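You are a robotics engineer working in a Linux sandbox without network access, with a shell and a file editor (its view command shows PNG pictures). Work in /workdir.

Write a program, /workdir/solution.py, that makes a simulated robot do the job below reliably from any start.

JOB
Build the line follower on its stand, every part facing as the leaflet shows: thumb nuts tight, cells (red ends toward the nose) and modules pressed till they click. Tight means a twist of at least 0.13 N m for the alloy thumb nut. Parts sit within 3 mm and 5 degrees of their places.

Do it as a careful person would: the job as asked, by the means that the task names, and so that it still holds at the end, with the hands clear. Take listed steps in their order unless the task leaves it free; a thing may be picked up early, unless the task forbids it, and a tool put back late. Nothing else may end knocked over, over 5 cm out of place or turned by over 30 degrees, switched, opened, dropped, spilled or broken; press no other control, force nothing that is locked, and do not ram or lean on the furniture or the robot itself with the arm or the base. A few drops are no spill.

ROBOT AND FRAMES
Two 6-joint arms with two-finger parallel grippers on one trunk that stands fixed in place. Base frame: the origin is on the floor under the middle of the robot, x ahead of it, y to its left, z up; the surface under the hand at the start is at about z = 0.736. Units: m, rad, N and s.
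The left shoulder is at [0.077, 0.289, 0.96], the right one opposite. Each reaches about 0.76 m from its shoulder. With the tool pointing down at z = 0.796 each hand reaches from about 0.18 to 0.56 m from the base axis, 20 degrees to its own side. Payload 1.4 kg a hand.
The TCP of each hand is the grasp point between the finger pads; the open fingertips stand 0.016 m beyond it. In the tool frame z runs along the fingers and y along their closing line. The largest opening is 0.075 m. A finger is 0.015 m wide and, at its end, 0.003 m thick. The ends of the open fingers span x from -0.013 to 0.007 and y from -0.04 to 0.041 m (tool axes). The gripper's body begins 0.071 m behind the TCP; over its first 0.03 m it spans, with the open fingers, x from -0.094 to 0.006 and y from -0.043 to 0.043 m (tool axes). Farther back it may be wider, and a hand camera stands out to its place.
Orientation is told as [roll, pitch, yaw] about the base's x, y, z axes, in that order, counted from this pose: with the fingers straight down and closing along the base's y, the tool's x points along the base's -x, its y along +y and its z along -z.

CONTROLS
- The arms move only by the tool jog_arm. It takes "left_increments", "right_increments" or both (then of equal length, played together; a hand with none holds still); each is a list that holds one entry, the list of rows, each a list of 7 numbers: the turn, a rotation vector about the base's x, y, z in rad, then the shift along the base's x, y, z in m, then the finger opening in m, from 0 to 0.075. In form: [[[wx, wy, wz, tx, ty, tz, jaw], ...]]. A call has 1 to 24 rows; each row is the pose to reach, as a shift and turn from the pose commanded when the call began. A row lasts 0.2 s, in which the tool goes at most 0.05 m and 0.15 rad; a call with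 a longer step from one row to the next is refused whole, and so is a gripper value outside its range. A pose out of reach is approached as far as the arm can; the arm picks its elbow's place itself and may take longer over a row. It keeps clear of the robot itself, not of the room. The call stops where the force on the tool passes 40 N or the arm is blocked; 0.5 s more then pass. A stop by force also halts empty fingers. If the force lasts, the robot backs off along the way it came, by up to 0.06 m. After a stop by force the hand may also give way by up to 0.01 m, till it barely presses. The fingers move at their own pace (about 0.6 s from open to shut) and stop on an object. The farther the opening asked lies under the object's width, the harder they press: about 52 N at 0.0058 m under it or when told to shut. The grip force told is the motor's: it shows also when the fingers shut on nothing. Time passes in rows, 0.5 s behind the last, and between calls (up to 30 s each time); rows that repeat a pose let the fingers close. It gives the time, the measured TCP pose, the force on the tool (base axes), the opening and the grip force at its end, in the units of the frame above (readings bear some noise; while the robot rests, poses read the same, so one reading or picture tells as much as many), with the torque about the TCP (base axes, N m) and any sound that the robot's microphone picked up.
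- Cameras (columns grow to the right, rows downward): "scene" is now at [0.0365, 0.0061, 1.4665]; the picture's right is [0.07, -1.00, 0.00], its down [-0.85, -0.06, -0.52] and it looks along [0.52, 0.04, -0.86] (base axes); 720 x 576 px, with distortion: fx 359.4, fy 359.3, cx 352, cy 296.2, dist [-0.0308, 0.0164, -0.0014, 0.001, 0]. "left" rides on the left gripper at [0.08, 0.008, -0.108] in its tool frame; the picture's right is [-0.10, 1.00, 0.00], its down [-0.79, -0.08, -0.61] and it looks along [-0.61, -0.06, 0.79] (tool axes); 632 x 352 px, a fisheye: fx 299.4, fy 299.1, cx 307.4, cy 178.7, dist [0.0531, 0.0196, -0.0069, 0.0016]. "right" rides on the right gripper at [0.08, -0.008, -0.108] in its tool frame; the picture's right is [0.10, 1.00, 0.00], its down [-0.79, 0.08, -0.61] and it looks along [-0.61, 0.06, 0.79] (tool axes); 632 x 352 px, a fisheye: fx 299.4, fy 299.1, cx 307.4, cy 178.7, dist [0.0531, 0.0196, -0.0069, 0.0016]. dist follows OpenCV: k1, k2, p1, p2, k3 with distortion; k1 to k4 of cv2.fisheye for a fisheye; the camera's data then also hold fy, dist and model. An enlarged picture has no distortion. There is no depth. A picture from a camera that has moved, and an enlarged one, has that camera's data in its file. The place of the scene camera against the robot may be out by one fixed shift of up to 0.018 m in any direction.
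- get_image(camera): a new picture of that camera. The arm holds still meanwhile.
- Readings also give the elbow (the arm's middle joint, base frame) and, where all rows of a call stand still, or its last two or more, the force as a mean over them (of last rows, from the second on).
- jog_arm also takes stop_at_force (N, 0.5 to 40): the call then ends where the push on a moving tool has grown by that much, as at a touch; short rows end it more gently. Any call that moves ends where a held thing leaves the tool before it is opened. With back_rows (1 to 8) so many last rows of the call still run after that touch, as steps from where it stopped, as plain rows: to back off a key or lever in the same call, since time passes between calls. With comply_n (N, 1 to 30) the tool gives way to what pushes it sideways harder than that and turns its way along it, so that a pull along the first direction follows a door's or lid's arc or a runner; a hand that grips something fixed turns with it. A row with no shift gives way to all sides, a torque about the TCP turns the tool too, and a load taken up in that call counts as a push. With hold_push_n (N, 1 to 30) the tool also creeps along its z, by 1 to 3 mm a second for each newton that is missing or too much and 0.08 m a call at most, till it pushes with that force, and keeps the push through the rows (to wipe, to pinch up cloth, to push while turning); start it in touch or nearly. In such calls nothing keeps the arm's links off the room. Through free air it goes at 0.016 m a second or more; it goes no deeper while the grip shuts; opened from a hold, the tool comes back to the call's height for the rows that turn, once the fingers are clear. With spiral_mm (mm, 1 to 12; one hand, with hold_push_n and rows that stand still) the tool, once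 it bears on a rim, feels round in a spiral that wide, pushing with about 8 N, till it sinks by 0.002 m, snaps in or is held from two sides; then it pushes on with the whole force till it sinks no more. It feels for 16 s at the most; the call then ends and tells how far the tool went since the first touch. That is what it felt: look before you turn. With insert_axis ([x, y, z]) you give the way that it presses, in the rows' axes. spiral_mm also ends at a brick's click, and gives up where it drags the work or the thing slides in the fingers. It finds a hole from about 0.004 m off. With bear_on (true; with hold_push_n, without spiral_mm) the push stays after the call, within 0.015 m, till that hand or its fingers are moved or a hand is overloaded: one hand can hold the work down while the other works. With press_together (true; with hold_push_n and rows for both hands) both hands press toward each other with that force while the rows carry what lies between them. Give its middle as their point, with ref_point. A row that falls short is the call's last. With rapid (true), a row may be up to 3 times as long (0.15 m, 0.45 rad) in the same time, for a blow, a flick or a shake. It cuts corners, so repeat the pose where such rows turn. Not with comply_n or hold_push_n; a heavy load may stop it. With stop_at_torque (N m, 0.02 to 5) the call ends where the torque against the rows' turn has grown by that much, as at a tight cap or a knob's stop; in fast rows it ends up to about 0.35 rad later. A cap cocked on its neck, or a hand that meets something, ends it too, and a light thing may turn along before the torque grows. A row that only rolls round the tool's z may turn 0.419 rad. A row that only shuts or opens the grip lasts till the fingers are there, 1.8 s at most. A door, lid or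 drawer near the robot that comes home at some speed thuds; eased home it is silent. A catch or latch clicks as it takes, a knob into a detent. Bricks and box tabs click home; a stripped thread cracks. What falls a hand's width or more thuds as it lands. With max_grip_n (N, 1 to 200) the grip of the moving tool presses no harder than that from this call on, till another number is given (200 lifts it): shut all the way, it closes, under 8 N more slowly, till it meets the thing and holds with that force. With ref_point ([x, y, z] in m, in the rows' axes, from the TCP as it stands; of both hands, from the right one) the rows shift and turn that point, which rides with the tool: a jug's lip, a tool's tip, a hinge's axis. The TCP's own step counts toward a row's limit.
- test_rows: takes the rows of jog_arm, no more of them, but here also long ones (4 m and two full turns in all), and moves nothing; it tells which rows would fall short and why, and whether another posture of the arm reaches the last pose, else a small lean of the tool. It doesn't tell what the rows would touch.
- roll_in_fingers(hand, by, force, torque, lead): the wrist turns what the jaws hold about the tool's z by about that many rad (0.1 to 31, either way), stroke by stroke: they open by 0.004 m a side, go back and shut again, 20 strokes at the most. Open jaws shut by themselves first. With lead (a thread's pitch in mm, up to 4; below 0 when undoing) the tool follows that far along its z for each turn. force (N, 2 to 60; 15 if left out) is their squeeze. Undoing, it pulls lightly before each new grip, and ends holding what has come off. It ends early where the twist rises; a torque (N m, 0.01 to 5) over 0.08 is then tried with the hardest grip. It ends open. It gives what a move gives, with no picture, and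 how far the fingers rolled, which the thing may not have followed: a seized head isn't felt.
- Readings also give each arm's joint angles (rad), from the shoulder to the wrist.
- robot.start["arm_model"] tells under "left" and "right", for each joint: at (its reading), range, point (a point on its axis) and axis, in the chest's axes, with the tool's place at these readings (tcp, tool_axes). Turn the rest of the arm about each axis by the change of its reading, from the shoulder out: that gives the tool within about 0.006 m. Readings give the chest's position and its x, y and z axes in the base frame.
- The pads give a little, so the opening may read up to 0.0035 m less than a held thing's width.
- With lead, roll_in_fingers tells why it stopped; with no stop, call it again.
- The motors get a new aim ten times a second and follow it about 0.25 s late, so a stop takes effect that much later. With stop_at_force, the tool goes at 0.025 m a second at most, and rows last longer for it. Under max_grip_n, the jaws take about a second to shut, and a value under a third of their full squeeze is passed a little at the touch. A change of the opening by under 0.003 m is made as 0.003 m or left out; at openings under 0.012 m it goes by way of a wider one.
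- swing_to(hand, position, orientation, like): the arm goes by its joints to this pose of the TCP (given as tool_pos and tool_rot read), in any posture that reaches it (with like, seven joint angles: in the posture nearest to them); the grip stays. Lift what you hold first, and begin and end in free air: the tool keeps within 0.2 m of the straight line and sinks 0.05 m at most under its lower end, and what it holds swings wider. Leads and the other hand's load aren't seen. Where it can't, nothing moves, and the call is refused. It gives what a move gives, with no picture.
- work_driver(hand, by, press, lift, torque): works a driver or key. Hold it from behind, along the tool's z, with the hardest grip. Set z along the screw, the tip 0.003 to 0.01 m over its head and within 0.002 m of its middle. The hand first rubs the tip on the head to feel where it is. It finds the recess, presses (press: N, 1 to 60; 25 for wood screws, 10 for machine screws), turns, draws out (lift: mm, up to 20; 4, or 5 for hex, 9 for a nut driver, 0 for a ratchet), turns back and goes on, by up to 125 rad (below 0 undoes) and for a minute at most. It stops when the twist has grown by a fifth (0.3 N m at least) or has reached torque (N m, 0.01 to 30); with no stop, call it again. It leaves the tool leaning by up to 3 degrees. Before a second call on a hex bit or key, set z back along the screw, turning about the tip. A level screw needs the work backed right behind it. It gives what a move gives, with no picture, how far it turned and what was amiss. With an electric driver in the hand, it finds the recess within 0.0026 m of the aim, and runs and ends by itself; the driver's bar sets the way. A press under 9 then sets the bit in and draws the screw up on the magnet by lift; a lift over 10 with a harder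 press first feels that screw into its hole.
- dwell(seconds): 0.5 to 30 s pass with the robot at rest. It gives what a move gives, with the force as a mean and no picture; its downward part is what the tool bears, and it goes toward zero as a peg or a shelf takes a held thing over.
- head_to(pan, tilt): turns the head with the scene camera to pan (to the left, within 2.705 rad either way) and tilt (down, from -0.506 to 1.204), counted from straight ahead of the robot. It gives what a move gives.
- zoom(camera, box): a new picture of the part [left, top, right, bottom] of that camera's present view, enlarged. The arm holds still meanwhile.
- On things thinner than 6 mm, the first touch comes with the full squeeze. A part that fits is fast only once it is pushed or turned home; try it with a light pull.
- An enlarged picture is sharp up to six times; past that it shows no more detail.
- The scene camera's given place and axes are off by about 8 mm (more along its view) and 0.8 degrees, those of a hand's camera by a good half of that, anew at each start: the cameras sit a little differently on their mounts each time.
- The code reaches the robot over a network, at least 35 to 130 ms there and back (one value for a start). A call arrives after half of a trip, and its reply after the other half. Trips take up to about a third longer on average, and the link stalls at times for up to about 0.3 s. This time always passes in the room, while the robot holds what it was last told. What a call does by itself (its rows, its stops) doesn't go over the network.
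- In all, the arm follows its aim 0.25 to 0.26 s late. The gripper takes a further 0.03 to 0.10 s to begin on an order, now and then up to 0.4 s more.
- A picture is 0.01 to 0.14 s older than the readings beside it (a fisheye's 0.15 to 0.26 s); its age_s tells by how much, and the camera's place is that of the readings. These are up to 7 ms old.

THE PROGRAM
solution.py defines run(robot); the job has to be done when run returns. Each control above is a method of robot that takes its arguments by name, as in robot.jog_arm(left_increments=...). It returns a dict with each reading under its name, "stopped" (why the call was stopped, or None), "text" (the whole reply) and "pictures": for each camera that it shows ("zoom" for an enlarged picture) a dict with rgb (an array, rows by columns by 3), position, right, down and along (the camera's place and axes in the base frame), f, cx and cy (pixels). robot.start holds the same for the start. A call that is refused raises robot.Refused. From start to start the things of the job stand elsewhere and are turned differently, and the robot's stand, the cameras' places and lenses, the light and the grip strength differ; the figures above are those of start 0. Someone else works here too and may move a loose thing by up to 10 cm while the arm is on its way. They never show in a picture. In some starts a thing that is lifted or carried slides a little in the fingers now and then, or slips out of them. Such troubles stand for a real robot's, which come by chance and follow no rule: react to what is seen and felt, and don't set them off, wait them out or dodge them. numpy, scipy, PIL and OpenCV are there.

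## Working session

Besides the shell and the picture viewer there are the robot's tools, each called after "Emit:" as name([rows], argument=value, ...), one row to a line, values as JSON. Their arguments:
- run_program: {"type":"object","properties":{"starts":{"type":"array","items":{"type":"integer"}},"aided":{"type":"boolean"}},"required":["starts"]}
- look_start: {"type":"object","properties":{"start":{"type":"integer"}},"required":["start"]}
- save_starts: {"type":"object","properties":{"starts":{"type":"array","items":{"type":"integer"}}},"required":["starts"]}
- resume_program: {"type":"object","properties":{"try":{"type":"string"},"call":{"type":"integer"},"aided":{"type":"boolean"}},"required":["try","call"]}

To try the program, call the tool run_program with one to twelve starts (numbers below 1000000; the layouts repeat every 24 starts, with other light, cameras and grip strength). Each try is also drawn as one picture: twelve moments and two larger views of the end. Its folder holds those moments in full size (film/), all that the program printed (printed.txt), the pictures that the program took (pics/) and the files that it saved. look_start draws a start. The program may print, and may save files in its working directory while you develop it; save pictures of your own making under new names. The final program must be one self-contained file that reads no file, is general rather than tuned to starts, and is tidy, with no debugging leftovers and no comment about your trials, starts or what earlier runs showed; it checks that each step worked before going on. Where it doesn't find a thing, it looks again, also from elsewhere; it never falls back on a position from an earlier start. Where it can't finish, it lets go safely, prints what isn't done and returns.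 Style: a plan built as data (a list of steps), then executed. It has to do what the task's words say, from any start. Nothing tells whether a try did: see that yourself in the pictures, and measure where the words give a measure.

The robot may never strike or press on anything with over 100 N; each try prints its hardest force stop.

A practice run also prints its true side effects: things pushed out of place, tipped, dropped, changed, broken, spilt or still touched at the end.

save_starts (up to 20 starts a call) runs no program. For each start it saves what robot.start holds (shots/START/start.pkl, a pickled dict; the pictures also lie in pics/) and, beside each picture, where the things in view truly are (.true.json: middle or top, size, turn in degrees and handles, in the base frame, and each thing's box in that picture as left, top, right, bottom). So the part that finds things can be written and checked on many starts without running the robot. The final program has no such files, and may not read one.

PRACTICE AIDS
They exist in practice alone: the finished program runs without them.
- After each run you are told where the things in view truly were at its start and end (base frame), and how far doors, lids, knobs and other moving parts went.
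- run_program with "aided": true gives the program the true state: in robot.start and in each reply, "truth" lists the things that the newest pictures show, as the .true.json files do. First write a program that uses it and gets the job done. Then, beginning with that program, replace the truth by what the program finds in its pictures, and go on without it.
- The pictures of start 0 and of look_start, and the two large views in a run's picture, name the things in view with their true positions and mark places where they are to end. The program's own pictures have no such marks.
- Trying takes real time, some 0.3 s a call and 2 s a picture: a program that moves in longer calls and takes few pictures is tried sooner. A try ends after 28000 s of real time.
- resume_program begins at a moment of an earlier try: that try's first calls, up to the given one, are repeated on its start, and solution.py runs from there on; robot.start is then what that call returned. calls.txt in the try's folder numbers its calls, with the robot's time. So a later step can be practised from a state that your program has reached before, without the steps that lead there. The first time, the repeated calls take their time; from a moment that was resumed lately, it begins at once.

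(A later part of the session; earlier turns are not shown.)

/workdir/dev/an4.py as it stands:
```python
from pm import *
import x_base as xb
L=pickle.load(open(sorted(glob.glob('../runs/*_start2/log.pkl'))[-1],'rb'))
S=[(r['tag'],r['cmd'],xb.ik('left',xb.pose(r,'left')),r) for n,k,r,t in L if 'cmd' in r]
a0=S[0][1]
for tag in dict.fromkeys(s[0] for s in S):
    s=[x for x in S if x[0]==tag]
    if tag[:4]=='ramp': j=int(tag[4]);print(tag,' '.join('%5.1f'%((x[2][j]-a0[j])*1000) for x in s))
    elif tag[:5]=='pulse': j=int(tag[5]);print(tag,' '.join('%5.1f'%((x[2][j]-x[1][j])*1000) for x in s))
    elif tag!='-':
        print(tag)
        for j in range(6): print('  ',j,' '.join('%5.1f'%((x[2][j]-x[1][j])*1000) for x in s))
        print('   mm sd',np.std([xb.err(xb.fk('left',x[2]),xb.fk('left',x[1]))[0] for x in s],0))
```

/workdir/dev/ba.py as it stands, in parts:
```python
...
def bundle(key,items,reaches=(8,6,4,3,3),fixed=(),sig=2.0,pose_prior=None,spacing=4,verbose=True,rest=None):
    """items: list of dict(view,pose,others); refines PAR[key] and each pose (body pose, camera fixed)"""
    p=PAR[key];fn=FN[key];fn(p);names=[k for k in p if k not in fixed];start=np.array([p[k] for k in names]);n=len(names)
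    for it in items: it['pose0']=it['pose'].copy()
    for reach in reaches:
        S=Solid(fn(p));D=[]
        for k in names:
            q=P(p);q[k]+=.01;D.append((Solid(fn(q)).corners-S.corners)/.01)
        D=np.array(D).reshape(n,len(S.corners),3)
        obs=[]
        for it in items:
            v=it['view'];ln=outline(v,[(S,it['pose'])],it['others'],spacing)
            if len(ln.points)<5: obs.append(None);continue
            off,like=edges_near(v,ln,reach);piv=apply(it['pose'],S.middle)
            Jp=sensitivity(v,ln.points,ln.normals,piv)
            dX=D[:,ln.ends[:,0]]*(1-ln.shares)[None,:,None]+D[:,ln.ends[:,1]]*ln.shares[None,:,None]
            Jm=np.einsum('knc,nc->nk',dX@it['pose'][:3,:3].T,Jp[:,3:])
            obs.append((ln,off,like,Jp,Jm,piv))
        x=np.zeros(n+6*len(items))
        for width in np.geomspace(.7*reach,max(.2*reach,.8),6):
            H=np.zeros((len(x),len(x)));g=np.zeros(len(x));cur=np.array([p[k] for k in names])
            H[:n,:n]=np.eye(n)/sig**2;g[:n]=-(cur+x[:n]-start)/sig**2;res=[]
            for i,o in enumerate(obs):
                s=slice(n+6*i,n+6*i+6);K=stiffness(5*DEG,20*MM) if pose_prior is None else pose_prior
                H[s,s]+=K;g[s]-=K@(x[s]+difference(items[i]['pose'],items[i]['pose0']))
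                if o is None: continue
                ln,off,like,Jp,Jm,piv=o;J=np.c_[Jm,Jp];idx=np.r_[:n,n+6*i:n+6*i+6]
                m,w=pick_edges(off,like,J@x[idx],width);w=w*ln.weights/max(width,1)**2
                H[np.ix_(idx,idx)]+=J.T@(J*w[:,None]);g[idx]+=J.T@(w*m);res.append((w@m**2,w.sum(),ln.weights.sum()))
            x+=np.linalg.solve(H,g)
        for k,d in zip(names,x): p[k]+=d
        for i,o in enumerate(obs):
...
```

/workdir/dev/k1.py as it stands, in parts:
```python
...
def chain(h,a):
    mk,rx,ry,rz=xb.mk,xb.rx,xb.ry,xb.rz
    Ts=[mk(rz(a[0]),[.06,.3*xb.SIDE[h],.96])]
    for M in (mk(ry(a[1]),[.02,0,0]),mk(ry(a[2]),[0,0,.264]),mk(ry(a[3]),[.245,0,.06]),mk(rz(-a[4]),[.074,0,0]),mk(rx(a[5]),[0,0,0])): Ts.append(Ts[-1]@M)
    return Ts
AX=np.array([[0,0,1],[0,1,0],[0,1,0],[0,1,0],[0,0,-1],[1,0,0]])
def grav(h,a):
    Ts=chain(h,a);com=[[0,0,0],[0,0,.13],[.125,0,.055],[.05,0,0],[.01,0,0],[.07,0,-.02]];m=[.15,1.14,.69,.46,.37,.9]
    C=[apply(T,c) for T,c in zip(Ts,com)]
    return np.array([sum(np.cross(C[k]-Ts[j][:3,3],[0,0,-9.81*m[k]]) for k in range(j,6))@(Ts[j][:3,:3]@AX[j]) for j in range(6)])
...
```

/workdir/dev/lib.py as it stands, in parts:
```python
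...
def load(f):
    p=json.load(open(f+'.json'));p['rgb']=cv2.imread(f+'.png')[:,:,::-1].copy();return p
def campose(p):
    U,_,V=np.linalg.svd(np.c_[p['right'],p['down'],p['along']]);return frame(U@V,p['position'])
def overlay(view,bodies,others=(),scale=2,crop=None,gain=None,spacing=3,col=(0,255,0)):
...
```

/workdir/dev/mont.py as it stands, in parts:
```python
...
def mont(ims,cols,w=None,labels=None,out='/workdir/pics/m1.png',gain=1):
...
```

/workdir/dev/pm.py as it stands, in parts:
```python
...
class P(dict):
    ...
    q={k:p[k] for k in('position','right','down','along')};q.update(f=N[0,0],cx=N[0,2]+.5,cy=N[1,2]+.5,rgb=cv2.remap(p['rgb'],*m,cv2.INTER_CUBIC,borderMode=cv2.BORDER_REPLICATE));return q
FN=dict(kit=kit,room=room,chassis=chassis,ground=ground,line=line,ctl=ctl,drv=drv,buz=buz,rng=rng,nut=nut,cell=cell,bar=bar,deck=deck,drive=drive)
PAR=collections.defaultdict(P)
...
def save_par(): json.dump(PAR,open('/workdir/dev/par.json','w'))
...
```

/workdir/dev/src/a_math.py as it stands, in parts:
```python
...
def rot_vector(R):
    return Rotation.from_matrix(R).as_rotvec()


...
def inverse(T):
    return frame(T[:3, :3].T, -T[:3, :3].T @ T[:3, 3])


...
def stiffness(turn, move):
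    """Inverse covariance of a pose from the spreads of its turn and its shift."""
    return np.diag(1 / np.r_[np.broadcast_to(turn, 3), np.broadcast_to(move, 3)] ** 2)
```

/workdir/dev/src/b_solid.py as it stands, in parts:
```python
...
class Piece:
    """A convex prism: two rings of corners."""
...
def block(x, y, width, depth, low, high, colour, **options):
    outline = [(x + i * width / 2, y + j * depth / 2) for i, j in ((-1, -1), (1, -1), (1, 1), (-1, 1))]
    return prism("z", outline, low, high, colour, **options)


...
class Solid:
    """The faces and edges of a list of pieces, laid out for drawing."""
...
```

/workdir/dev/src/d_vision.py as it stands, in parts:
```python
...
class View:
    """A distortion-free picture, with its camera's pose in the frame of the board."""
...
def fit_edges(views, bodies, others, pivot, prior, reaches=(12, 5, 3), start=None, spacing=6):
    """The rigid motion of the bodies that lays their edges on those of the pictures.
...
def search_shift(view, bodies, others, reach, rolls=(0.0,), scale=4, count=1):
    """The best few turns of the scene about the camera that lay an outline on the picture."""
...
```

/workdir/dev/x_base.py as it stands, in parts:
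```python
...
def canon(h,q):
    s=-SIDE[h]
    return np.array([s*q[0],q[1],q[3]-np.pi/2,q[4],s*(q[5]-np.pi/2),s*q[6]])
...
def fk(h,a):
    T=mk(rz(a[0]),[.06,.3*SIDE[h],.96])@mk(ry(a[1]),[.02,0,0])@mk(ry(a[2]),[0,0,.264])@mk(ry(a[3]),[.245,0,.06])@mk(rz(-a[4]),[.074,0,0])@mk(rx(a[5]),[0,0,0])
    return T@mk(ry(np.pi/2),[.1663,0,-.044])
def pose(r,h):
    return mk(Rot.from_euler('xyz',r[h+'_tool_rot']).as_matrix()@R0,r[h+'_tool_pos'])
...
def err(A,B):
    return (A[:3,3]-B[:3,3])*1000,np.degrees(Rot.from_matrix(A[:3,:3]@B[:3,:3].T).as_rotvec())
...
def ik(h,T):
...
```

```bash
cd /workdir/dev; sed -i "s/xb.ik('left',xb.pose(r,'left')),r)/xb.canon('left',r['left_joint angles']),r)/" an4.py; cat >> an4.py <<'E'
d=np.array([xb.ik('left',xb.pose(x[3],'left'))-x[2] for x in S]);print(d.mean(0)*1000,d.std(0)*1000)
e=np.array([np.r_[xb.err(xb.pose(x[3],'left'),xb.fk('left',x[2]))] for x in S]);print(e.mean(0),e.std(0))
for x in S[1:14]: print(x[3]['left_tool_pos'],x[3]['left_tool_rot'],x[3]['left_joint angles'],x[3]['left_elbow'],x[3]['time'])
print(S[5][3]['text'])
E
python3 an4.py
```

```text
ramp2_0 -16.1 -10.1  -2.1  -0.1  -0.1  15.9  18.9  18.9  20.9  22.9  25.9  27.9  34.9  34.9  39.9  39.9  39.9  39.9  48.9  50.9  48.9  58.9  62.9  60.9  62.9  67.9  67.9  74.9  74.9  79.9
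ramp2_1  -9.1  -9.1   1.9   1.9   1.9   3.9   6.9  10.9  13.9  22.9  25.9  29.9  32.9  36.9  41.9  41.9  39.9  41.9  48.9  46.9  48.9  53.9  53.9  55.9  53.9  55.9  64.9  72.9  72.9  72.9
ramp1_0 -19.5 -19.5  -6.5  -6.5  -6.5  -5.5  -5.5  -3.5   1.5   5.5   5.5  10.5  14.5  17.5  21.5  21.5  26.5  31.5  31.5  35.5  40.5  40.5  45.5  45.5  50.5  54.5
ramp1_1 -15.5 -17.5 -17.5 -15.5 -15.5   0.5   0.5   0.5   3.5   3.5   8.5  14.5  14.5  17.5  22.5  22.5  26.5  26.5  28.5  28.5  36.5  36.5  38.5  45.5  45.5  59.5
ramp3_0 -14.9 -14.9  -9.9  -9.9  -5.9  -0.9  -0.9   2.1   8.1   9.1  15.1  20.1  20.1  22.1  22.1  25.1  34.1  37.1  37.1  39.1  42.1  46.1
ramp3_1 -14.9 -12.9 -12.9 -11.9   1.1   1.1   4.1   8.1  15.1  16.1  16.1  20.1  20.1  25.1  25.1  27.1  27.1  35.1  39.1  42.1  42.1  46.1
same
   0  -2.7  -5.7  -5.7  -4.7  -5.7  -5.7  -7.7  -9.7
   1 -20.5 -24.5 -24.5 -24.5 -24.5 -22.5 -22.5 -24.5
   2  17.9  18.9  23.9  22.9  15.9  11.9  22.9  18.9
   3 -18.9 -21.9 -23.9 -23.9 -19.9 -18.9 -25.9 -25.9
   4 -15.5 -13.5 -15.5 -17.5 -15.5 -13.5 -19.5 -20.5
   5 -12.2 -14.2 -12.2 -14.2 -14.2 -11.2 -14.2 -16.2
   mm sd [0.5998 0.8166 1.081 ]
offs
   0  -4.7  -4.2  -7.7  -7.2  -6.7  -8.2  -7.7  -8.2  -7.7  -7.2  -6.7 -10.2
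   1 -22.5 -21.0 -16.5 -20.0 -19.5 -21.0 -21.5 -24.0 -24.5 -24.0 -21.5 -20.0
   2  25.9  12.4   1.9  14.4  11.9  15.4  18.9  20.4  22.9  19.4  19.9  16.4
   3 -25.9 -20.4 -14.9 -23.4 -18.9 -24.4 -23.9 -25.4 -24.9 -25.4 -26.9 -22.4
   4 -12.5 -15.0 -15.5 -18.0 -19.5 -16.0 -17.5 -17.0 -18.5 -17.0 -18.5 -16.0
   5 -11.2 -13.7 -14.2 -11.7 -13.2 -11.7 -13.2 -15.7 -16.2 -11.7 -15.2 -11.7
   mm sd [0.7791 0.6752 0.9391]
offs_fast
   0  -9.7  -7.2  -7.7  -9.2  -6.7  -5.2  -9.7  -8.2 -10.7 -12.2 -10.7  -5.2
   1 -19.5 -24.0 -25.5 -27.0 -25.5 -27.0 -29.5 -28.0 -20.5 -20.0 -20.5 -18.0
   2  13.9  26.4  27.9  30.4  19.9  30.4  28.9  26.4  10.9  12.4  14.9  13.4
   3 -21.9 -25.4 -26.9 -28.4 -25.9 -31.4 -28.9 -29.4 -19.9 -19.4 -20.9 -21.4
   4 -19.5 -15.0 -16.5 -20.0 -18.5 -14.0 -19.5 -16.0 -17.5 -19.0 -18.5 -11.0
   5 -14.2 -13.7 -14.2 -15.7 -15.2 -12.7 -16.2 -12.7 -16.2 -18.7 -17.2 -11.7
   mm sd [0.934  0.8372 0.8691]
offs_slow
   0  -7.7  -9.2  -8.7 -10.2  -6.7  -8.2  -7.7  -8.2  -9.7 -11.2  -6.7  -8.2
   1 -20.5 -24.0 -13.5 -18.0 -14.5 -21.0 -17.5 -19.0 -17.5 -20.0 -14.5 -23.0
   2  23.9  21.4  10.9  16.4  12.9  20.4  13.9  17.4  13.9  19.4  10.9  20.4
   3 -25.9 -23.4 -14.9 -21.4 -17.9 -22.4 -20.9 -20.4 -17.9 -23.4 -15.9 -24.4
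   4 -20.5 -17.0 -18.5 -20.0 -11.5 -14.0 -17.5 -17.0 -15.5 -20.0 -14.5 -16.0
   5 -14.2 -13.7 -14.2 -13.7 -10.2  -9.7 -14.2 -14.7 -16.2 -15.7 -12.2 -11.7
   mm sd [0.3409 0.5144 0.6618]
dither
   0   1.3   0.8  -1.7  -2.2   0.3  -3.2   0.3  -1.2  -0.7  -2.2  -1.7  -2.2
   1  14.5  13.0   9.5   6.0   8.5   5.0   6.5  12.0  10.5  11.0   7.5   6.0
   2  -2.1   0.4   5.9  -0.6  -1.1   3.4   1.9   5.4  -0.1   4.4  10.9   4.4
   3  -4.9  -6.4  -8.9  -7.4 -10.9  -8.4  -6.9  -9.4  -7.9  -7.4 -12.9 -12.4
   4  -1.5   0.0  -1.5  -1.0  -2.5  -4.0  -1.5  -3.0  -1.5  -1.0  -2.5  -4.0
   5   2.8   3.3  -0.2   0.3  -1.2  -0.7   0.8   1.3  -0.2  -1.7  -0.2  -1.7
   mm sd [0.7975 0.6024 1.4663]
pulse1_1   1.0   0.1   0.1   0.4   2.2   8.1  12.9  14.2
pulse1_-1   0.8  -1.8  -1.4  -1.1  -0.3   1.1   0.0  -6.6
pulse2_1  -1.1  -0.9   5.8   2.6   2.3   0.4   6.9   8.4
pulse2_-1 -13.8  -6.3  -0.2  -6.4  -2.1 -12.7 -20.3 -17.9
pulse3_1   1.4   0.2   0.6  -4.4  -2.0   4.6   8.4   2.9
pulse3_-1  -5.0  -1.3 -11.2  -8.9  -4.0 -13.6 -21.2 -13.6
[-0.2102  0.0165 -0.2086  0.0079  0.0122  0.6974] [0.6566 0.9896 1.646  1.3253 0.8485 0.9017]
[ 0.0436 -0.0773  0.0522  0.0111 -0.0106 -0.05  ] [0.2544 0.2915 0.3349 0.0439 0.0654 0.063 ]
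[0.5441, 0.2489, 0.9124] [-0.007, -0.379, -0.009] [0.106, 0.684, 0.0, 1.176, 0.904, 1.6, 0.093] [0.2461, 0.2799, 1.1651] 6.6
[0.5425, 0.2489, 0.9111] [-0.007, -0.373, -0.009] [0.106, 0.684, 0.0, 1.182, 0.904, 1.6, 0.093] [0.2461, 0.2799, 1.1651] 7.4
[0.5408, 0.2496, 0.9086] [-0.006, -0.365, -0.007] [0.106, 0.684, 0.0, 1.19, 0.904, 1.6, 0.093] [0.2461, 0.2799, 1.1651] 8.2
[0.54, 0.2502, 0.9078] [-0.005, -0.361, -0.007] [0.105, 0.684, 0.0, 1.192, 0.904, 1.6, 0.093] [0.2461, 0.2799, 1.1651] 9.0
[0.5399, 0.2497, 0.9078] [-0.005, -0.361, -0.009] [0.106, 0.684, 0.0, 1.192, 0.904, 1.6, 0.093] [0.2461, 0.2799, 1.1651] 9.8
[0.5361, 0.25, 0.9037] [-0.004, -0.349, -0.009] [0.106, 0.684, 0.0, 1.208, 0.902, 1.6, 0.093] [0.2461, 0.2799, 1.1651] 10.7
[0.5355, 0.2497, 0.9026] [-0.003, -0.345, -0.008] [0.106, 0.684, 0.0, 1.211, 0.902, 1.6, 0.093] [0.2461, 0.2799, 1.1651] 11.5
[0.5353, 0.2504, 0.9021] [-0.003, -0.345, -0.008] [0.106, 0.684, 0.0, 1.211, 0.902, 1.6, 0.093] [0.2461, 0.2799, 1.1651] 12.4
[0.5352, 0.2504, 0.9021] [-0.003, -0.345, -0.008] [0.106, 0.684, 0.0, 1.213, 0.901, 1.6, 0.093] [0.2461, 0.2799, 1.1651] 13.2
[0.5348, 0.25, 0.9015] [-0.004, -0.344, -0.009] [0.106, 0.684, 0.0, 1.215, 0.901, 1.6, 0.093] [0.2461, 0.2799, 1.1651] 14.0
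[0.5341, 0.2505, 0.9008] [-0.003, -0.34, -0.009] [0.106, 0.684, 0.0, 1.218, 0.901, 1.6, 0.093] [0.2461, 0.2799, 1.1651] 14.8
[0.5338, 0.2502, 0.9004] [-0.003, -0.34, -0.009] [0.106, 0.684, 0.0, 1.22, 0.901, 1.6, 0.093] [0.2461, 0.2799, 1.1651] 15.7
[0.5317, 0.2503, 0.8978] [-0.002, -0.332, -0.009] [0.106, 0.684, 0.0, 1.227, 0.899, 1.6, 0.093] [0.2461, 0.2799, 1.1651] 16.5
time: 9.8
left_tool_pos: [0.5399, 0.2497, 0.9078]
left_tool_rot: [-0.005, -0.361, -0.009]
left_ft_force: [-0.5, 0.0, 1.8]
left_wrist_torque: [-0.02, -0.03, -0.03]
left_finger_gap: 0.0304
left_grasp_force: 0.0
left_joint angles: [0.106, 0.684, 0.0, 1.192, 0.904, 1.6, 0.093]
left_elbow: [0.2461, 0.2799, 1.1651]
right_tool_pos: [0.2837, -0.3429, 1.0002]
right_tool_rot: [0.005, -0.014, -0.206]
right_ft_force: [0.8, 0.6, 1.9]
right_wrist_torque: [0.03, 0.04, -0.03]
right_finger_gap: 0.075
right_grasp_force: 0.0
right_joint angles: [-0.195, -0.012, 0.0, 1.756, 1.384, 1.566, 0.01]
right_elbow: [0.0758, -0.303, 1.2241]
left joints allow a turn about the tool's z of: [2.094, -1.92]
chest position: [-0.0001, -0.0, 0.9601]
chest axes: [[1.0, 0.0, 0.0], [0.0, 1.0, 0.0], [0.0, 0.0, 1.0]]
```

```bash
cd /workdir/dev; cat > an5.py <<'E'
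from pm import *
import x_base as xb
exec('def chain'+open('k1.py').read().split('def chain')[1].split('D=[]')[0])
def jac(h,a):
    Ts=chain(h,a);p=xb.fk(h,a)[:3,3];return np.array([np.r_[T[:3,:3]@ax,np.cross(T[:3,:3]@ax,p-T[:3,3])] for T,ax in zip(Ts,AX)]).T
L=pickle.load(open('../runs/009_start2/log.pkl','rb'))
S=[(r['tag'],r['cmd'],(xb.canon('left',r['left_joint angles'])+xb.ik('left',xb.pose(r,'left')))/2,r) for n,k,r,t in L if 'cmd' in r]
tau=np.array([jac('left',x[2]).T@np.r_[x[3]['left_wrist_torque'],x[3]['left_ft_force']] for x in S]);lag=np.array([x[1]-x[2] for x in S])
tags=np.array([x[0] for x in S])
for t in dict.fromkeys(tags):
    m=tags==t;print('%10s'%t,'lag',lag[m].mean(0)*1000,'sd',lag[m].std(0)*1000,'\n           tau',tau[m].mean(0),'sd',tau[m].std(0))
for j in range(6):
    p=np.polyfit(lag[:,j],tau[:,j],1);print(j,p,np.std(tau[:,j]-np.polyval(p,lag[:,j])))
print(grav('left',S[0][1]))
for x,t,l in list(zip(S,tau,lag))[1:16]: print(l*1000,t,x[3]['left_ft_force'],x[3]['left_wrist_torque'])
E
python3 an5.py
```

```text
         - lag [-0.4927  2.0602  2.034   4.3731 -6.7003 -8.6282] sd [ 0.7643 23.0615  9.0085  8.8051  1.5555  0.2054] 
           tau [ 0.071   0.1986  0.3614  0.2536 -0.013   0.0512] sd [0.165  0.7178 0.9366 0.7878 0.0641 0.0339]
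   ramp2_0 lag [-1.373  18.1141  6.5612 -0.6657 -7.4936 -8.3674] sd [0.5302 0.9354 4.0734 2.1494 0.2917 0.3   ] 
           tau [-0.0705 -0.721  -0.5386 -0.1295  0.0382  0.0266] sd [0.2887 0.3547 0.5103 0.3411 0.1071 0.0344]
   ramp2_1 lag [-1.5876 16.9945  9.1901  0.3616 -7.4677 -8.4692] sd [0.5685 1.802  4.6585 0.7532 0.3969 0.3295] 
           tau [-0.006  -0.7562 -0.4545 -0.0345  0.0142  0.0356] sd [0.2418 0.3733 0.5383 0.3564 0.0952 0.0425]
   ramp1_0 lag [-1.1281 21.1374 -3.5063 -1.1472 -7.2647 -8.3674] sd [0.1956 2.7288 1.2854 0.7379 0.4025 0.3415] 
           tau [0.0519 0.2069 1.1085 1.0572 0.0074 0.0588] sd [0.2637 0.331  0.4798 0.3317 0.0924 0.0351]
   ramp1_1 lag [-0.387  22.0875 -3.4873  0.0837 -6.1068 -8.3554] sd [0.6912 3.5525 0.898  1.249  0.6458 0.3411] 
           tau [-0.0096 -0.071   0.691   0.7812  0.0239  0.0546] sd [0.2516 0.5496 0.7035 0.4389 0.0923 0.0282]
   ramp3_0 lag [ -0.5578 -30.5209  -3.707   16.9097  -5.7534  -8.326 ] sd [0.5978 1.0643 0.44   1.7999 0.4048 0.3704] 
           tau [-0.0057  0.4546 -0.3868 -0.6977  0.0232  0.019 ] sd [0.3047 0.3152 0.3959 0.2597 0.1155 0.0393]
   ramp3_1 lag [ -0.3131 -29.1901  -3.709   15.1649  -3.6601  -8.1308] sd [0.8534 0.6662 0.8988 3.0696 0.3164 0.3259] 
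           tau [ 0.0449  0.5019 -0.2758 -0.6147  0.0109  0.0287] sd [0.2154 0.3816 0.6215 0.4593 0.0741 0.0235]
      same lag [  6.0527  23.3995 -19.0496  22.2311  16.4356  13.7182] sd [1.8238 1.3679 3.5065 2.3237 2.4441 1.4027] 
           tau [-0.1417  1.1055  2.5165  1.9635  0.032  -0.0351] sd [0.2501 0.1836 0.1708 0.1354 0.0964 0.0425]
      offs lag [  7.2997  21.5363 -17.0569  23.338   16.7887  13.4735] sd [1.4221 2.21   6.0943 3.3391 1.8268 1.73  ] 
           tau [-0.1145  0.9764  2.3262  1.8342  0.0222 -0.0317] sd [0.189  0.204  0.2667 0.1698 0.0605 0.0301]
 offs_fast lag [  8.5048  23.7887 -21.6009  25.1316  17.2321  14.7842] sd [1.9707 3.753  7.8345 4.0994 2.4064 2.0045] 
           tau [-0.2374  0.8578  2.1705  1.7402  0.0669 -0.0448] sd [0.2118 0.2299 0.2567 0.1624 0.0803 0.0223]
 offs_slow lag [  8.4899  18.7733 -17.1616  20.8336  16.6161  13.0154] sd [1.0847 3.2253 4.377  3.5546 2.6158 1.8803] 
           tau [-0.2006  1.0926  2.4726  1.9185  0.0517 -0.0422] sd [0.2227 0.3574 0.4085 0.2484 0.0726 0.0254]
    dither lag [ 1.051  -9.3675 -2.3261  8.3902  1.9693 -0.396 ] sd [1.0345 2.7467 3.435  2.2453 1.018  1.417 ] 
           tau [-0.016   0.2928  0.2348  0.0754  0.0072  0.0086] sd [0.2154 0.4451 0.6971 0.4943 0.079  0.0427]
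  pulse1_1 lag [ 0.4215 -4.8156 -0.5364  1.7633  0.4138  0.0317] sd [0.6445 5.5566 1.6989 1.4271 0.8268 0.4128] 
           tau [-0.0761 -0.264  -0.3662 -0.2052  0.0423 -0.0081] sd [0.2241 0.3558 0.5548 0.4008 0.0945 0.0531]
 pulse1_-1 lag [ 0.0533  1.152  -0.3601  0.906  -0.0404 -0.1029] sd [0.4615 2.5704 1.7928 1.8876 0.2526 0.4074] 
           tau [-0.215  -0.2287 -0.2839 -0.1305  0.0885 -0.0263] sd [0.3211 0.3581 0.5838 0.4501 0.1126 0.037 ]
  pulse2_1 lag [ 0.1627 -0.6281 -3.1888 -0.1181 -0.2146 -0.2743] sd [0.7621 0.4771 3.4202 0.8897 0.419  0.5459] 
           tau [-0.0668  0.2463  0.7187  0.6205  0.0284  0.0091] sd [0.1384 0.4984 0.9225 0.6766 0.0485 0.023 ]
 pulse2_-1 lag [-0.191  -0.2793  9.7056  0.7642 -0.0918  0.1697] sd [0.6322 1.1365 6.6304 1.8688 0.728  0.441 ] 
           tau [ 0.1139 -0.3181 -0.2854 -0.1014 -0.0267  0.0274] sd [0.2866 0.5057 0.9173 0.6887 0.0886 0.0144]
  pulse3_1 lag [ 0.0843 -0.1043  0.2728 -1.5079  0.1709  0.0052] sd [0.744  0.672  1.1887 3.5884 0.4815 0.3766] 
           tau [ 0.0516 -0.2665 -0.2305 -0.0663 -0.006   0.0104] sd [0.1668 0.3807 0.7415 0.5774 0.0704 0.0254]
 pulse3_-1 lag [-0.4103 -0.2344  0.3549  9.9363 -0.1015  0.3399] sd [0.3498 0.8452 1.528  6.0011 0.47   0.6241] 
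           tau [-0.0015  0.2112  0.4164  0.3245  0.0138  0.0036] sd [0.2375 0.4172 0.4161 0.2329 0.091  0.0226]
0 [-19.8491  -0.0202] 0.2538547737589216
1 [-6.8818  0.1336] 0.6914454191656862
2 [-87.085    0.2008] 0.8218378918362618
3 [24.8295  0.2046] 0.8884456071307144
4 [1.1152 0.0245] 0.09292823797562375
5 [-3.5143  0.0077] 0.03644771718139481
[ 0.     10.6192  5.6364  0.4497  0.0059 -0.    ]
[-0.806  17.2884 15.769  -3.414  -7.5127 -8.8131] [ 0.0615 -0.9576 -0.9661 -0.4676  0.0253  0.0001] [1.6, 0.0, 1.9] [-0.05, 0.01, -0.02]
[-0.7302 17.5363 13.3381 -4.2218 -7.7581 -8.635 ] [ 0.0612 -0.6818 -0.7331 -0.3613  0.0007  0.0019] [1.4, 0.0, 1.4] [-0.02, 0.04, -0.01]
[-1.2098 16.8443  9.2553 -4.4918 -7.4404 -8.0062] [-0.3541 -0.9719 -0.842  -0.2963  0.1544 -0.0279] [1.0, -0.8, 2.1] [-0.03, 0.06, -0.02]
[-2.155  16.477  10.6324 -5.5277 -7.2845 -8.3517] [-0.1227 -0.097   0.2152  0.2699  0.0867 -0.0131] [-1.3, -0.1, 0.3] [-0.05, -0.02, -0.01]
[-1.1468 16.5939 13.4364 -5.435  -7.4577 -8.8121] [-0.0551 -0.8386 -0.4364  0.0086  0.0335  0.0206] [-0.5, 0.0, 1.8] [-0.02, -0.03, -0.03]
[-1.0705 18.1017 -1.2097 -2.3219 -7.4802 -8.537 ] [ 0.1375 -1.124  -1.2844 -0.6789 -0.0561  0.0459] [2.6, 0.1, 2.2] [0.01, 0.03, -0.04]
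[-0.5571 16.9592  0.3311 -3.2873 -6.8238 -7.5152] [ 0.0526 -1.3287 -1.4089 -0.6758  0.0039  0.0173] [2.6, -0.1, 2.7] [-0.02, 0.06, -0.03]
[-1.2854 17.4949  1.443  -1.9141 -7.0693 -8.2012] [-0.3972 -0.3478  0.1745  0.3888  0.1377  0.043 ] [-1.8, -0.5, 1.0] [0.0, 0.01, -0.07]
[-1.274  17.7219  3.0654 -1.2638 -7.0654 -8.1905] [-0.0252 -1.0161 -0.751  -0.1874  0.0084  0.0468] [0.5, 0.0, 2.2] [0.0, 0.02, -0.05]
[-1.0113 17.9283  3.6007 -0.451  -7.6891 -8.399 ] [-0.4775 -1.0099 -1.0297 -0.4619  0.1984 -0.0209] [1.7, -1.1, 2.1] [-0.03, 0.06, -0.04]
[-1.3614 17.2893  5.0855 -1.8255 -7.4911 -8.6628] [-0.25   -0.6582 -0.7594 -0.3975  0.1073  0.0049] [1.5, -0.6, 1.3] [-0.02, 0.03, -0.04]
[-1.0046 17.81    5.4239 -0.6945 -7.3725 -8.3262] [-0.0128 -1.4337 -1.2075 -0.3688  0.0414  0.0228] [1.5, -0.1, 3.2] [-0.03, 0.12, -0.04]
[-0.8359 17.6549  0.6076  0.7414 -7.1878 -8.0371] [ 0.1912 -0.0902  0.7583  0.8437 -0.0304  0.0817] [-3.5, 0.9, 0.7] [-0.04, 0.01, -0.06]
[-0.6226 17.8355  3.3062  0.8703 -7.2809 -8.3084] [-0.3455 -0.2878  0.1196  0.2865  0.1853 -0.0077] [-1.4, -0.5, 0.8] [-0.07, 0.0, -0.04]
[-0.9238 18.1295  3.4761 -0.0916 -7.401  -8.0573] [-0.0526 -1.0169 -0.8356 -0.2601  0.0382  0.0364] [0.9, -0.1, 2.2] [-0.02, 0.04, -0.05]
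```

```bash
cd /workdir/dev; cat >> an5.py <<'E'
print()
for t in('same','offs','offs_fast','offs_slow','dither'):
    e=np.array([np.r_[xb.err(xb.pose(x[3],'left'),xb.fk('left',x[1]))] for x in S if x[0]==t]);e[:,3:]*=17.45;e-=e.mean(0)
    print(t);print(np.array2string(e.T,precision=1))
E
python3 an5.py | tail -36
```

```text
same
[[-0.3 -0.1 -1.3 -0.4  0.6  0.6 -0.1  0.7]
 [ 1.6 -0.4  0.4  0.4  0.1 -0.8 -0.3 -1.1]
 [-0.8  0.4 -1.4 -0.1  1.3  1.7 -1.4  0.6]
 [ 1.1 -2.7 -0.8  1.1 -0.8 -2.7  2.   2.9]
 [ 4.1 -0.9  4.1  1.1 -2.9 -2.9  1.1 -3.9]
 [ 2.5 -0.9  0.8  0.5 -0.2 -3.9 -0.1  1.3]]
offs
[[-2.   0.2  1.6  0.5  0.1  0.7 -0.2 -0.1 -0.7  0.   0.2 -0.5]
 [ 0.7  0.8 -0.5  0.3  0.3 -0.5 -0.1 -0.6  0.4  0.2  0.  -1.1]
 [-2.   0.7  1.8  0.4  0.1  0.9 -0.5  0.3 -0.5  0.4 -0.5 -1.1]
 [-1.8 -3.1 -2.7  1.4  2.8 -1.4  2.9 -0.3  0.2 -1.2  1.3  1.8]
 [ 5.5 -0.1 -1.8 -1.4  2.  -3.6  0.8 -1.8  0.6 -1.1 -1.7  2.7]
 [-1.6  3.1  0.5  0.3  1.  -2.3 -0.7  2.4  2.7 -1.5  1.5 -5.2]]
offs_fast
[[ 0.9 -1.6 -1.4 -1.4  0.7 -0.9 -0.7  0.1  1.4  0.9  0.8  1.1]
 [-0.5  0.2  0.4  0.9  0.4  1.2 -0.2  0.1 -1.2 -1.6 -0.7  0.9]
 [ 0.4 -1.1 -1.  -0.9  0.7 -1.2  0.5  0.7  1.2  0.7  0.1 -0.2]
 [ 0.8 -1.5  0.7  2.1 -0.2 -0.7  2.7 -0.6 -2.   0.5  1.1 -3.1]
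 [-2.1  4.3  2.7  2.  -2.6  1.8 -2.8 -4.4 -2.1  1.4 -0.3  2.1]
 [-0.6  0.7 -0.2  0.5  1.8 -0.1  1.2 -1.7 -2.   1.   1.3 -1.9]]
offs_slow
[[-0.4 -0.1  0.2  0.2 -0.4 -0.4  0.2 -0.2 -0.  -0.2  0.4  0.6]
 [ 0.5 -0.  -0.1 -0.3 -0.1  0.  -0.3  0.2 -0.2 -0.4  0.2  0.5]
 [-0.7  1.1 -0.3 -0.4 -0.9  0.5  0.1 -0.   0.  -0.3 -0.3  1.2]
 [ 2.4  0.1  1.4  1.8 -4.3 -1.9  0.5 -0.9 -1.3  2.1 -1.1  1.3]
 [-1.  -4.6  3.7 -0.9  4.5 -1.1  0.3  0.7  2.  -1.6  2.8 -4.8]
 [ 2.3  3.6  0.3 -1.3 -3.3 -2.2  0.8  0.5  0.5  1.9 -1.1 -2.1]]
dither
[[-0.1 -0.2 -0.5  0.9  1.   0.4  0.2 -0.9  0.3 -0.5 -1.1  0.4]
 [ 0.9  0.3 -0.3 -0.4  0.  -0.6  0.2  0.4  0.1 -0.  -0.3 -0.2]
 [-1.2 -0.9 -1.   1.8  1.7  2.   1.8 -2.1  0.1 -1.1 -1.9  0.7]
 [ 1.4 -0.  -0.6 -1.1 -0.6 -0.1  0.4  0.9 -0.5  0.1 -1.2  1.2]
 [ 4.9  4.3  2.6 -5.  -4.6 -4.2 -3.8  3.6 -1.   3.4  3.8 -3.9]
 [ 0.3 -2.   0.1 -0.8  2.6 -1.   0.4 -0.3 -0.5 -0.1 -1.3  2.6]]
```

```bash
cd /workdir/dev; python3 - <<'E'
from pm import *
f=sorted(glob.glob('../runs/007_start2/pics/*_zoom.png'))
ids=(22,23,26,27,31,32,9,7,3)
mont([f[i] for i in ids],3,520,[os.path.basename(f[i])[:3] for i in ids],gain=1.8)
for i in (22,23,32): print({k:v for k,v in json.load(open(f[i][:-3]+'json')).items() if k in('f','cx','cy')},cv2.imread(f[i]).shape)
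E
```

```text
{'f': 370.8, 'cx': 310.4, 'cy': 283.8} (632, 632, 3)
{'f': 986.4, 'cx': 306.2, 'cy': 384.4} (632, 632, 3)
{'f': 147.3, 'cx': 315.8, 'cy': 315.8} (632, 632, 3)
```

View /workdir/pics/m1.png

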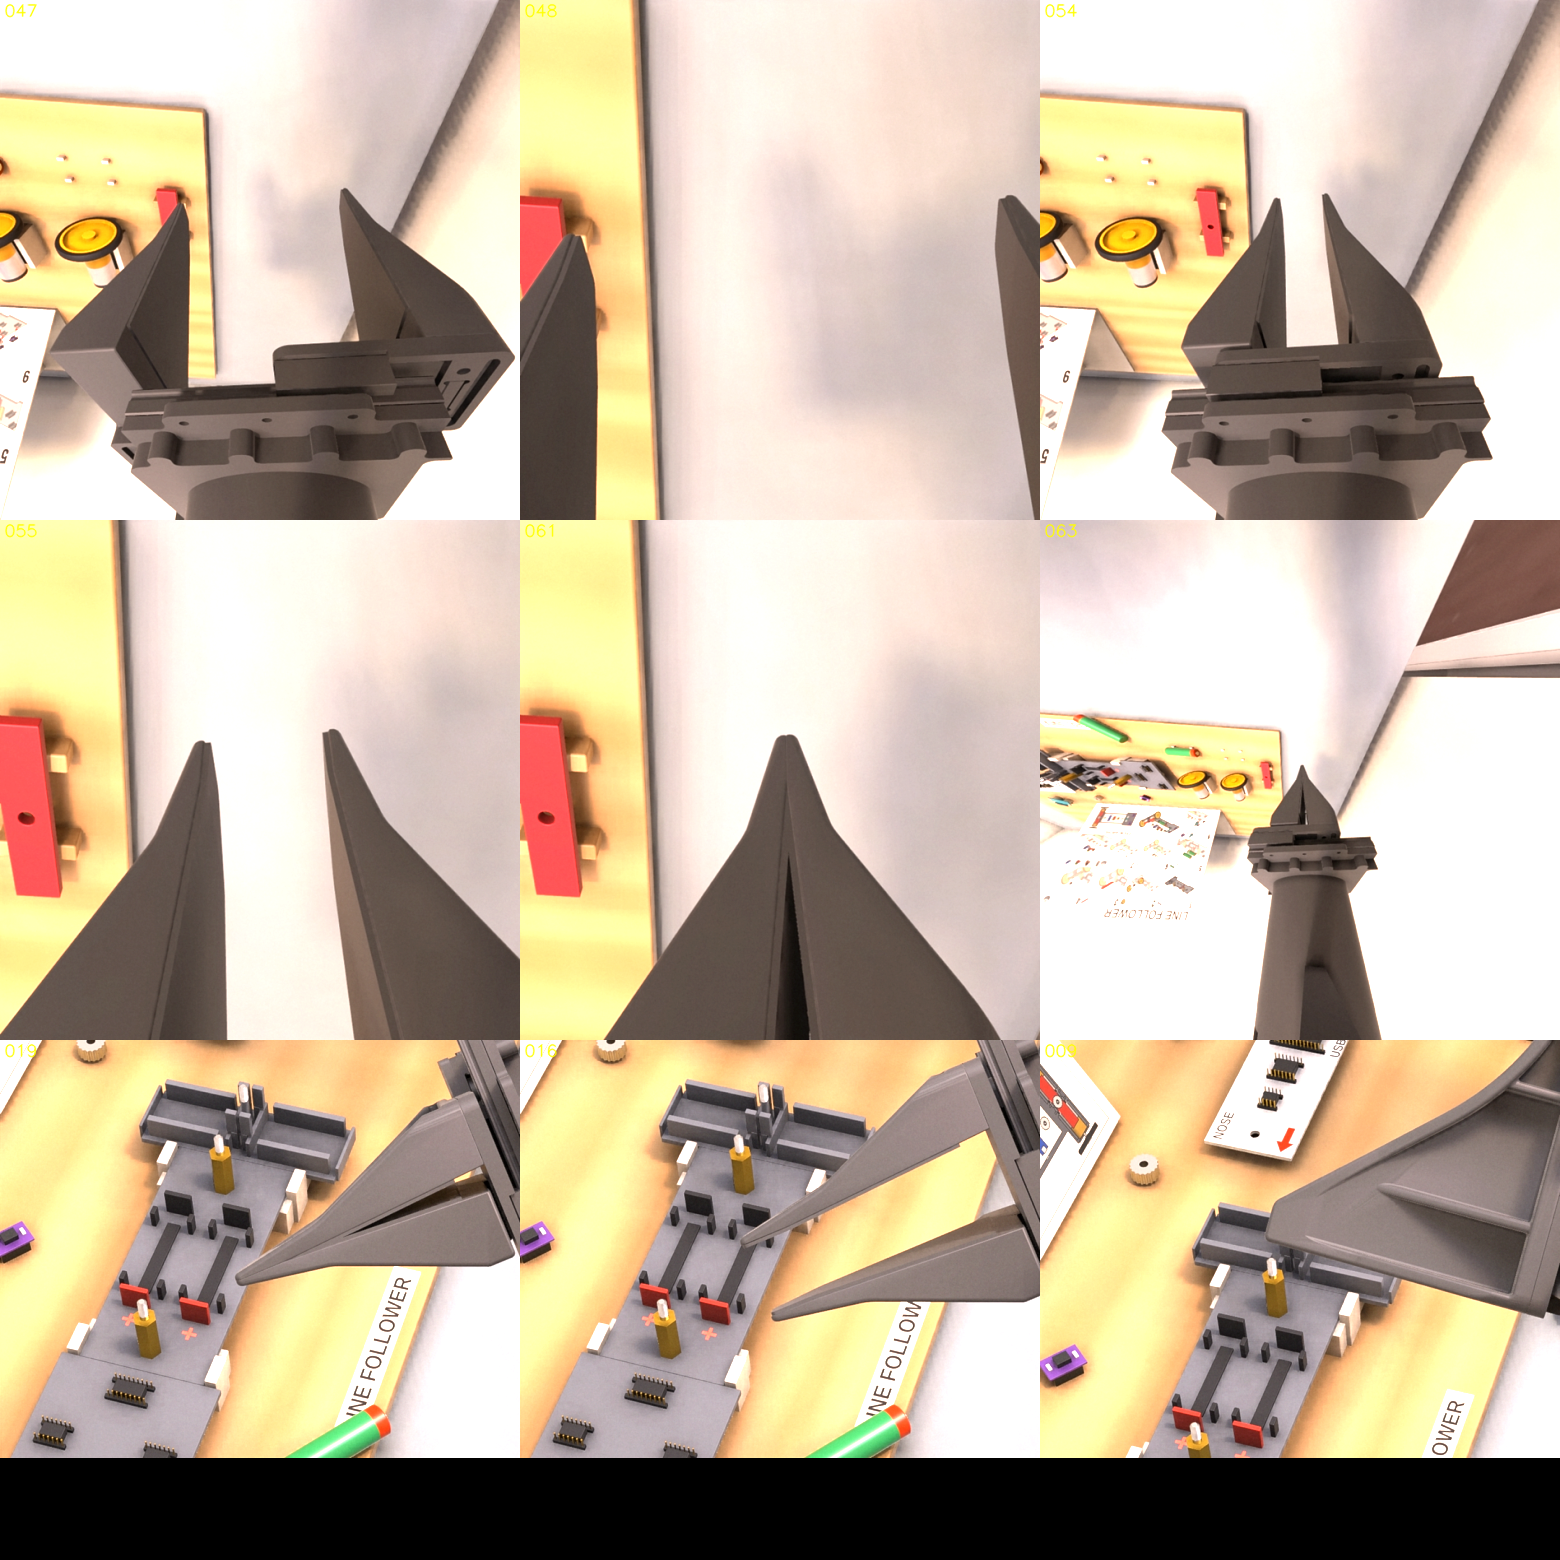

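```bash
cd /workdir/dev; python3 - <<'E'
s=open('ba.py').read()
s=s.replace("""        S=Solid(fn(p));D=[]
        for k in names:
            q=P(p);q[k]+=.01;D.append((Solid(fn(q)).corners-S.corners)/.01)
        D=np.array(D).reshape(n,len(S.corners),3)
        obs=[]
        for it in items:
""","""        cache={}
        def model(args):
            if args not in cache:
                S=Solid(fn(p,*args));D=[]
                for k in names:
                    q=P(p);q[k]+=.01;D.append((Solid(fn(q,*args)).corners-S.corners)/.01)
                cache[args]=S,np.array(D).reshape(n,len(S.corners),3)
            return cache[args]
        obs=[]
        for it in items:
            S,D=model(it.get('args',()))
""").replace("K=stiffness(5*DEG,20*MM) if pose_prior is None else pose_prior","K=items[i].get('prior',stiffness(5*DEG,20*MM) if pose_prior is None else pose_prior)")
open('ba.py','w').write(s)
s=open('pm.py').read()
s=s.replace("FN=dict(","""def loft(side,gap,a,b,**k):
    ring=lambda z,x0,x1,y0,y1:[(x,side*(y+gap/2),z) for x,y in((x0,y0),(x1,y0),(x1,y1),(x0,y1))]
    return Piece(np.array(ring(*a)+ring(*b))*MM,'finger',**k)
def grip(p,gap=75):
    S=[(p('z0',16),p('a0',-5),p('b0',4),p('i0',0),p('o0',1.8)),(p('z1',-11),p('a1',-23),p('b1',5),p('i1',0),p('o1',5.5)),(p('z2',-36),p('a2',-44),p('b2',6),p('i2',3),p('o2',15)),(p('z3',-52),p('a3',-62),p('b3',7),p('i3',5),p('o3',22)),(p('z4',-64),p('a4',-90),p('b4',7),p('i4',7),p('o4',26))]
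    o=[loft(s,gap,a,b) for s in(-1,1) for a,b in zip(S,S[1:])]
    o+=[block(p('rx',-44),0,p('rw',78),p('rl',86),p('r0',-82),p('r1',-68),'finger'),rod('z',-44,0,p('mr',28.5),-175,p('r0',-82),'finger')]
    return o
FN=dict(grip=grip,""")
open('pm.py','w').write(s)
E
cat > t5.py <<'E'
from ba import *
import x_base as xb
L=pickle.load(open('../runs/007_start2/log.pkl','rb'));f=sorted(glob.glob('../runs/007_start2/pics/*_zoom.png'));items=[];last=None
for n,k,r,_ in L:
    if 'left_tool_pos' in r: last=r
    if n=='zoom':
        p=load(f[len(items)][:-4]);h=k['camera'] if k['camera']!='scene' else 'left';v=View(p,inverse(xb.pose(last,h))@campose(p))
        items.append(dict(view=v,pose=np.eye(4),others=[],args=(round(last[h+'_finger_gap']*1000,1),),cam=k['camera'],name=os.path.basename(f[len(items)])[:3]))
import d_patch
items=[it for it in items if it['view'].f>300]
for it in items:
    v=it['view'];S=[(Solid(grip(PAR['grip'],*it['args'])),np.eye(4))]
    if it['cam']=='scene':
        c=search_shift(v,S,[],200,np.arange(-6,7,2)*DEG);M=c[0][1]
    else: M=search_shift(v,S,[],70,np.arange(-2,3,2)*DEG)[0][1]
    ft=fit_edges([v],S,[],np.array([0,0,-.03]),stiffness(5*DEG,30*MM),(16,10,6),start=M);it['pose']=ft.motion;print(it['name'],it['args'],round(ft.match,2),end='; ')
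bundle('grip',items,reaches=(16,12,10,8,6,4,3),fixed=('z0',),sig=4);save_par()
pickle.dump([(it['name'],it['pose']) for it in items],open('grip7.pkl','wb'))
for it in items:
    if it['cam']!='scene': print(it['name'],it['args'],rot_vector(it['pose'][:3,:3])/DEG,it['pose'][:3,3]*1000)
mont([overlay(it['view'],[(Solid(grip(PAR['grip'],*it['args'])),it['pose'])],scale=1) for it in [items[i] for i in(0,1,7,10,15,19,22,27,31)]],3,520)
E
cat > d_patch.py <<'E'
E
python3 t5.py
```

```text
005 (75.0,) 0.37; 006 (75.0,) 0.23; 008 (0.0,) 0.24; 009 (0.0,) 0.36; 012 (75.0,) 0.37; 013 (75.0,) 0.52; 015 (20.2,) 0.36; 016 (20.2,) 0.52; 018 (0.0,) 0.32; 019 (0.0,) 0.45; 023 (75.0,) 0.39; 024 (75.0,) 0.24; 026 (0.0,) 0.34; 027 (0.0,) 0.33; 030 (75.0,) 0.38; 031 (75.0,) 0.35; 033 (75.0,) 0.44; 034 (75.0,) 0.41; 038 (75.0,) 0.43; 039 (75.0,) 0.39; 042 (75.0,) 0.29; 043 (75.0,) 0.29; 047 (75.0,) 0.36; 048 (75.0,) 0.71; 050 (40.0,) 0.43; 051 (40.0,) 0.64; 054 (20.0,) 0.44; 055 (20.0,) 0.8; 057 (7.9,) 0.44; 058 (7.9,) 0.73; 060 (0.0,) 0.48; 061 (0.0,) 0.72; 066 (75.0,) 0.41; 067 (75.0,) 0.68; 070 (40.0,) 0.4; 071 (40.0,) 0.54; 073 (20.0,) 0.4; 074 (20.0,) 0.63; 076 (7.9,) 0.39; 077 (7.9,) 0.64; 080 (0.0,) 0.37; 081 (0.0,) 0.79; grip rms 0.32 px, match 0.32 a0=-5.42? b0=4.28? i0=-0.51 o0=1.71 z1=-11.73 a1=-26.09? b1=4.43? i1=-0.07 o1=6.77 z2=-33.83? a2=-43.90? b2=4.85? i2=1.47 o2=15.99 z3=-48.13? a3=-63.34? b3=4.98? i3=2.41 o3=22.05 z4=-60.72 a4=-98.28? b4=6.79? i4=4.38 o4=24.99 rx=-45.20? rw=76.10? rl=87.91? r0=-77.43 r1=-64.44 mr=26.88
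047 (75.0,) [0.9063 0.8567 0.7396] [ 2.1362  4.907  -1.8496]
048 (75.0,) [-0.3355  1.8355 -0.4931] [-2.2625  4.8658  0.2516]
050 (40.0,) [0.2552 1.1159 1.0548] [ 3.0323  5.2802 -2.2373]
051 (40.0,) [-0.4252  2.3492 -0.5675] [1.729  4.8547 2.4672]
054 (20.0,) [0.1657 1.2814 0.7808] [ 3.7026  5.1623 -2.4828]
055 (20.0,) [-0.3074  1.3419 -0.6412] [ 4.1343  5.1284 -2.9166]
057 (7.9,) [0.1559 1.5708 1.0367] [ 4.5363  5.203  -2.554 ]
058 (7.9,) [-0.2034  1.3761 -0.3583] [ 6.6938  5.3545 -6.2033]
060 (0.0,) [0.2268 0.9013 0.5324] [ 2.4116  4.8674 -2.1251]
061 (0.0,) [-0.3264  1.3561 -0.9208] [-1.0974  4.7994  3.8374]
066 (75.0,) [-0.4842  2.1627 -0.8235] [ 3.6698 -0.0125 -3.4105]
067 (75.0,) [-4.6462  2.8782 -5.4806] [ 3.4733 -2.5547 -4.8804]
070 (40.0,) [-0.2695  2.1865 -0.0551] [ 3.7263  0.4587 -3.4264]
071 (40.0,) [-0.0299  1.6584  0.0969] [ 4.4222  0.2177 -6.0375]
073 (20.0,) [-0.4037  0.4262 -0.4812] [ 2.4765  0.4582 -3.5247]
074 (20.0,) [-0.1589  0.9455 -0.0241] [  6.6116  -0.1014 -10.2786]
076 (7.9,) [ 0.2091  0.0304 -0.3371] [ 2.4932 -0.0703 -3.8973]
077 (7.9,) [-0.4093  0.9268 -0.911 ] [  9.4836  -0.4006 -14.2199]
080 (0.0,) [ 0.0013 -0.684   0.5756] [-0.5988  0.5191 -2.8901]
081 (0.0,) [-0.1822  0.8763  0.1271] [ 2.2071  0.3749 -5.4545]
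```

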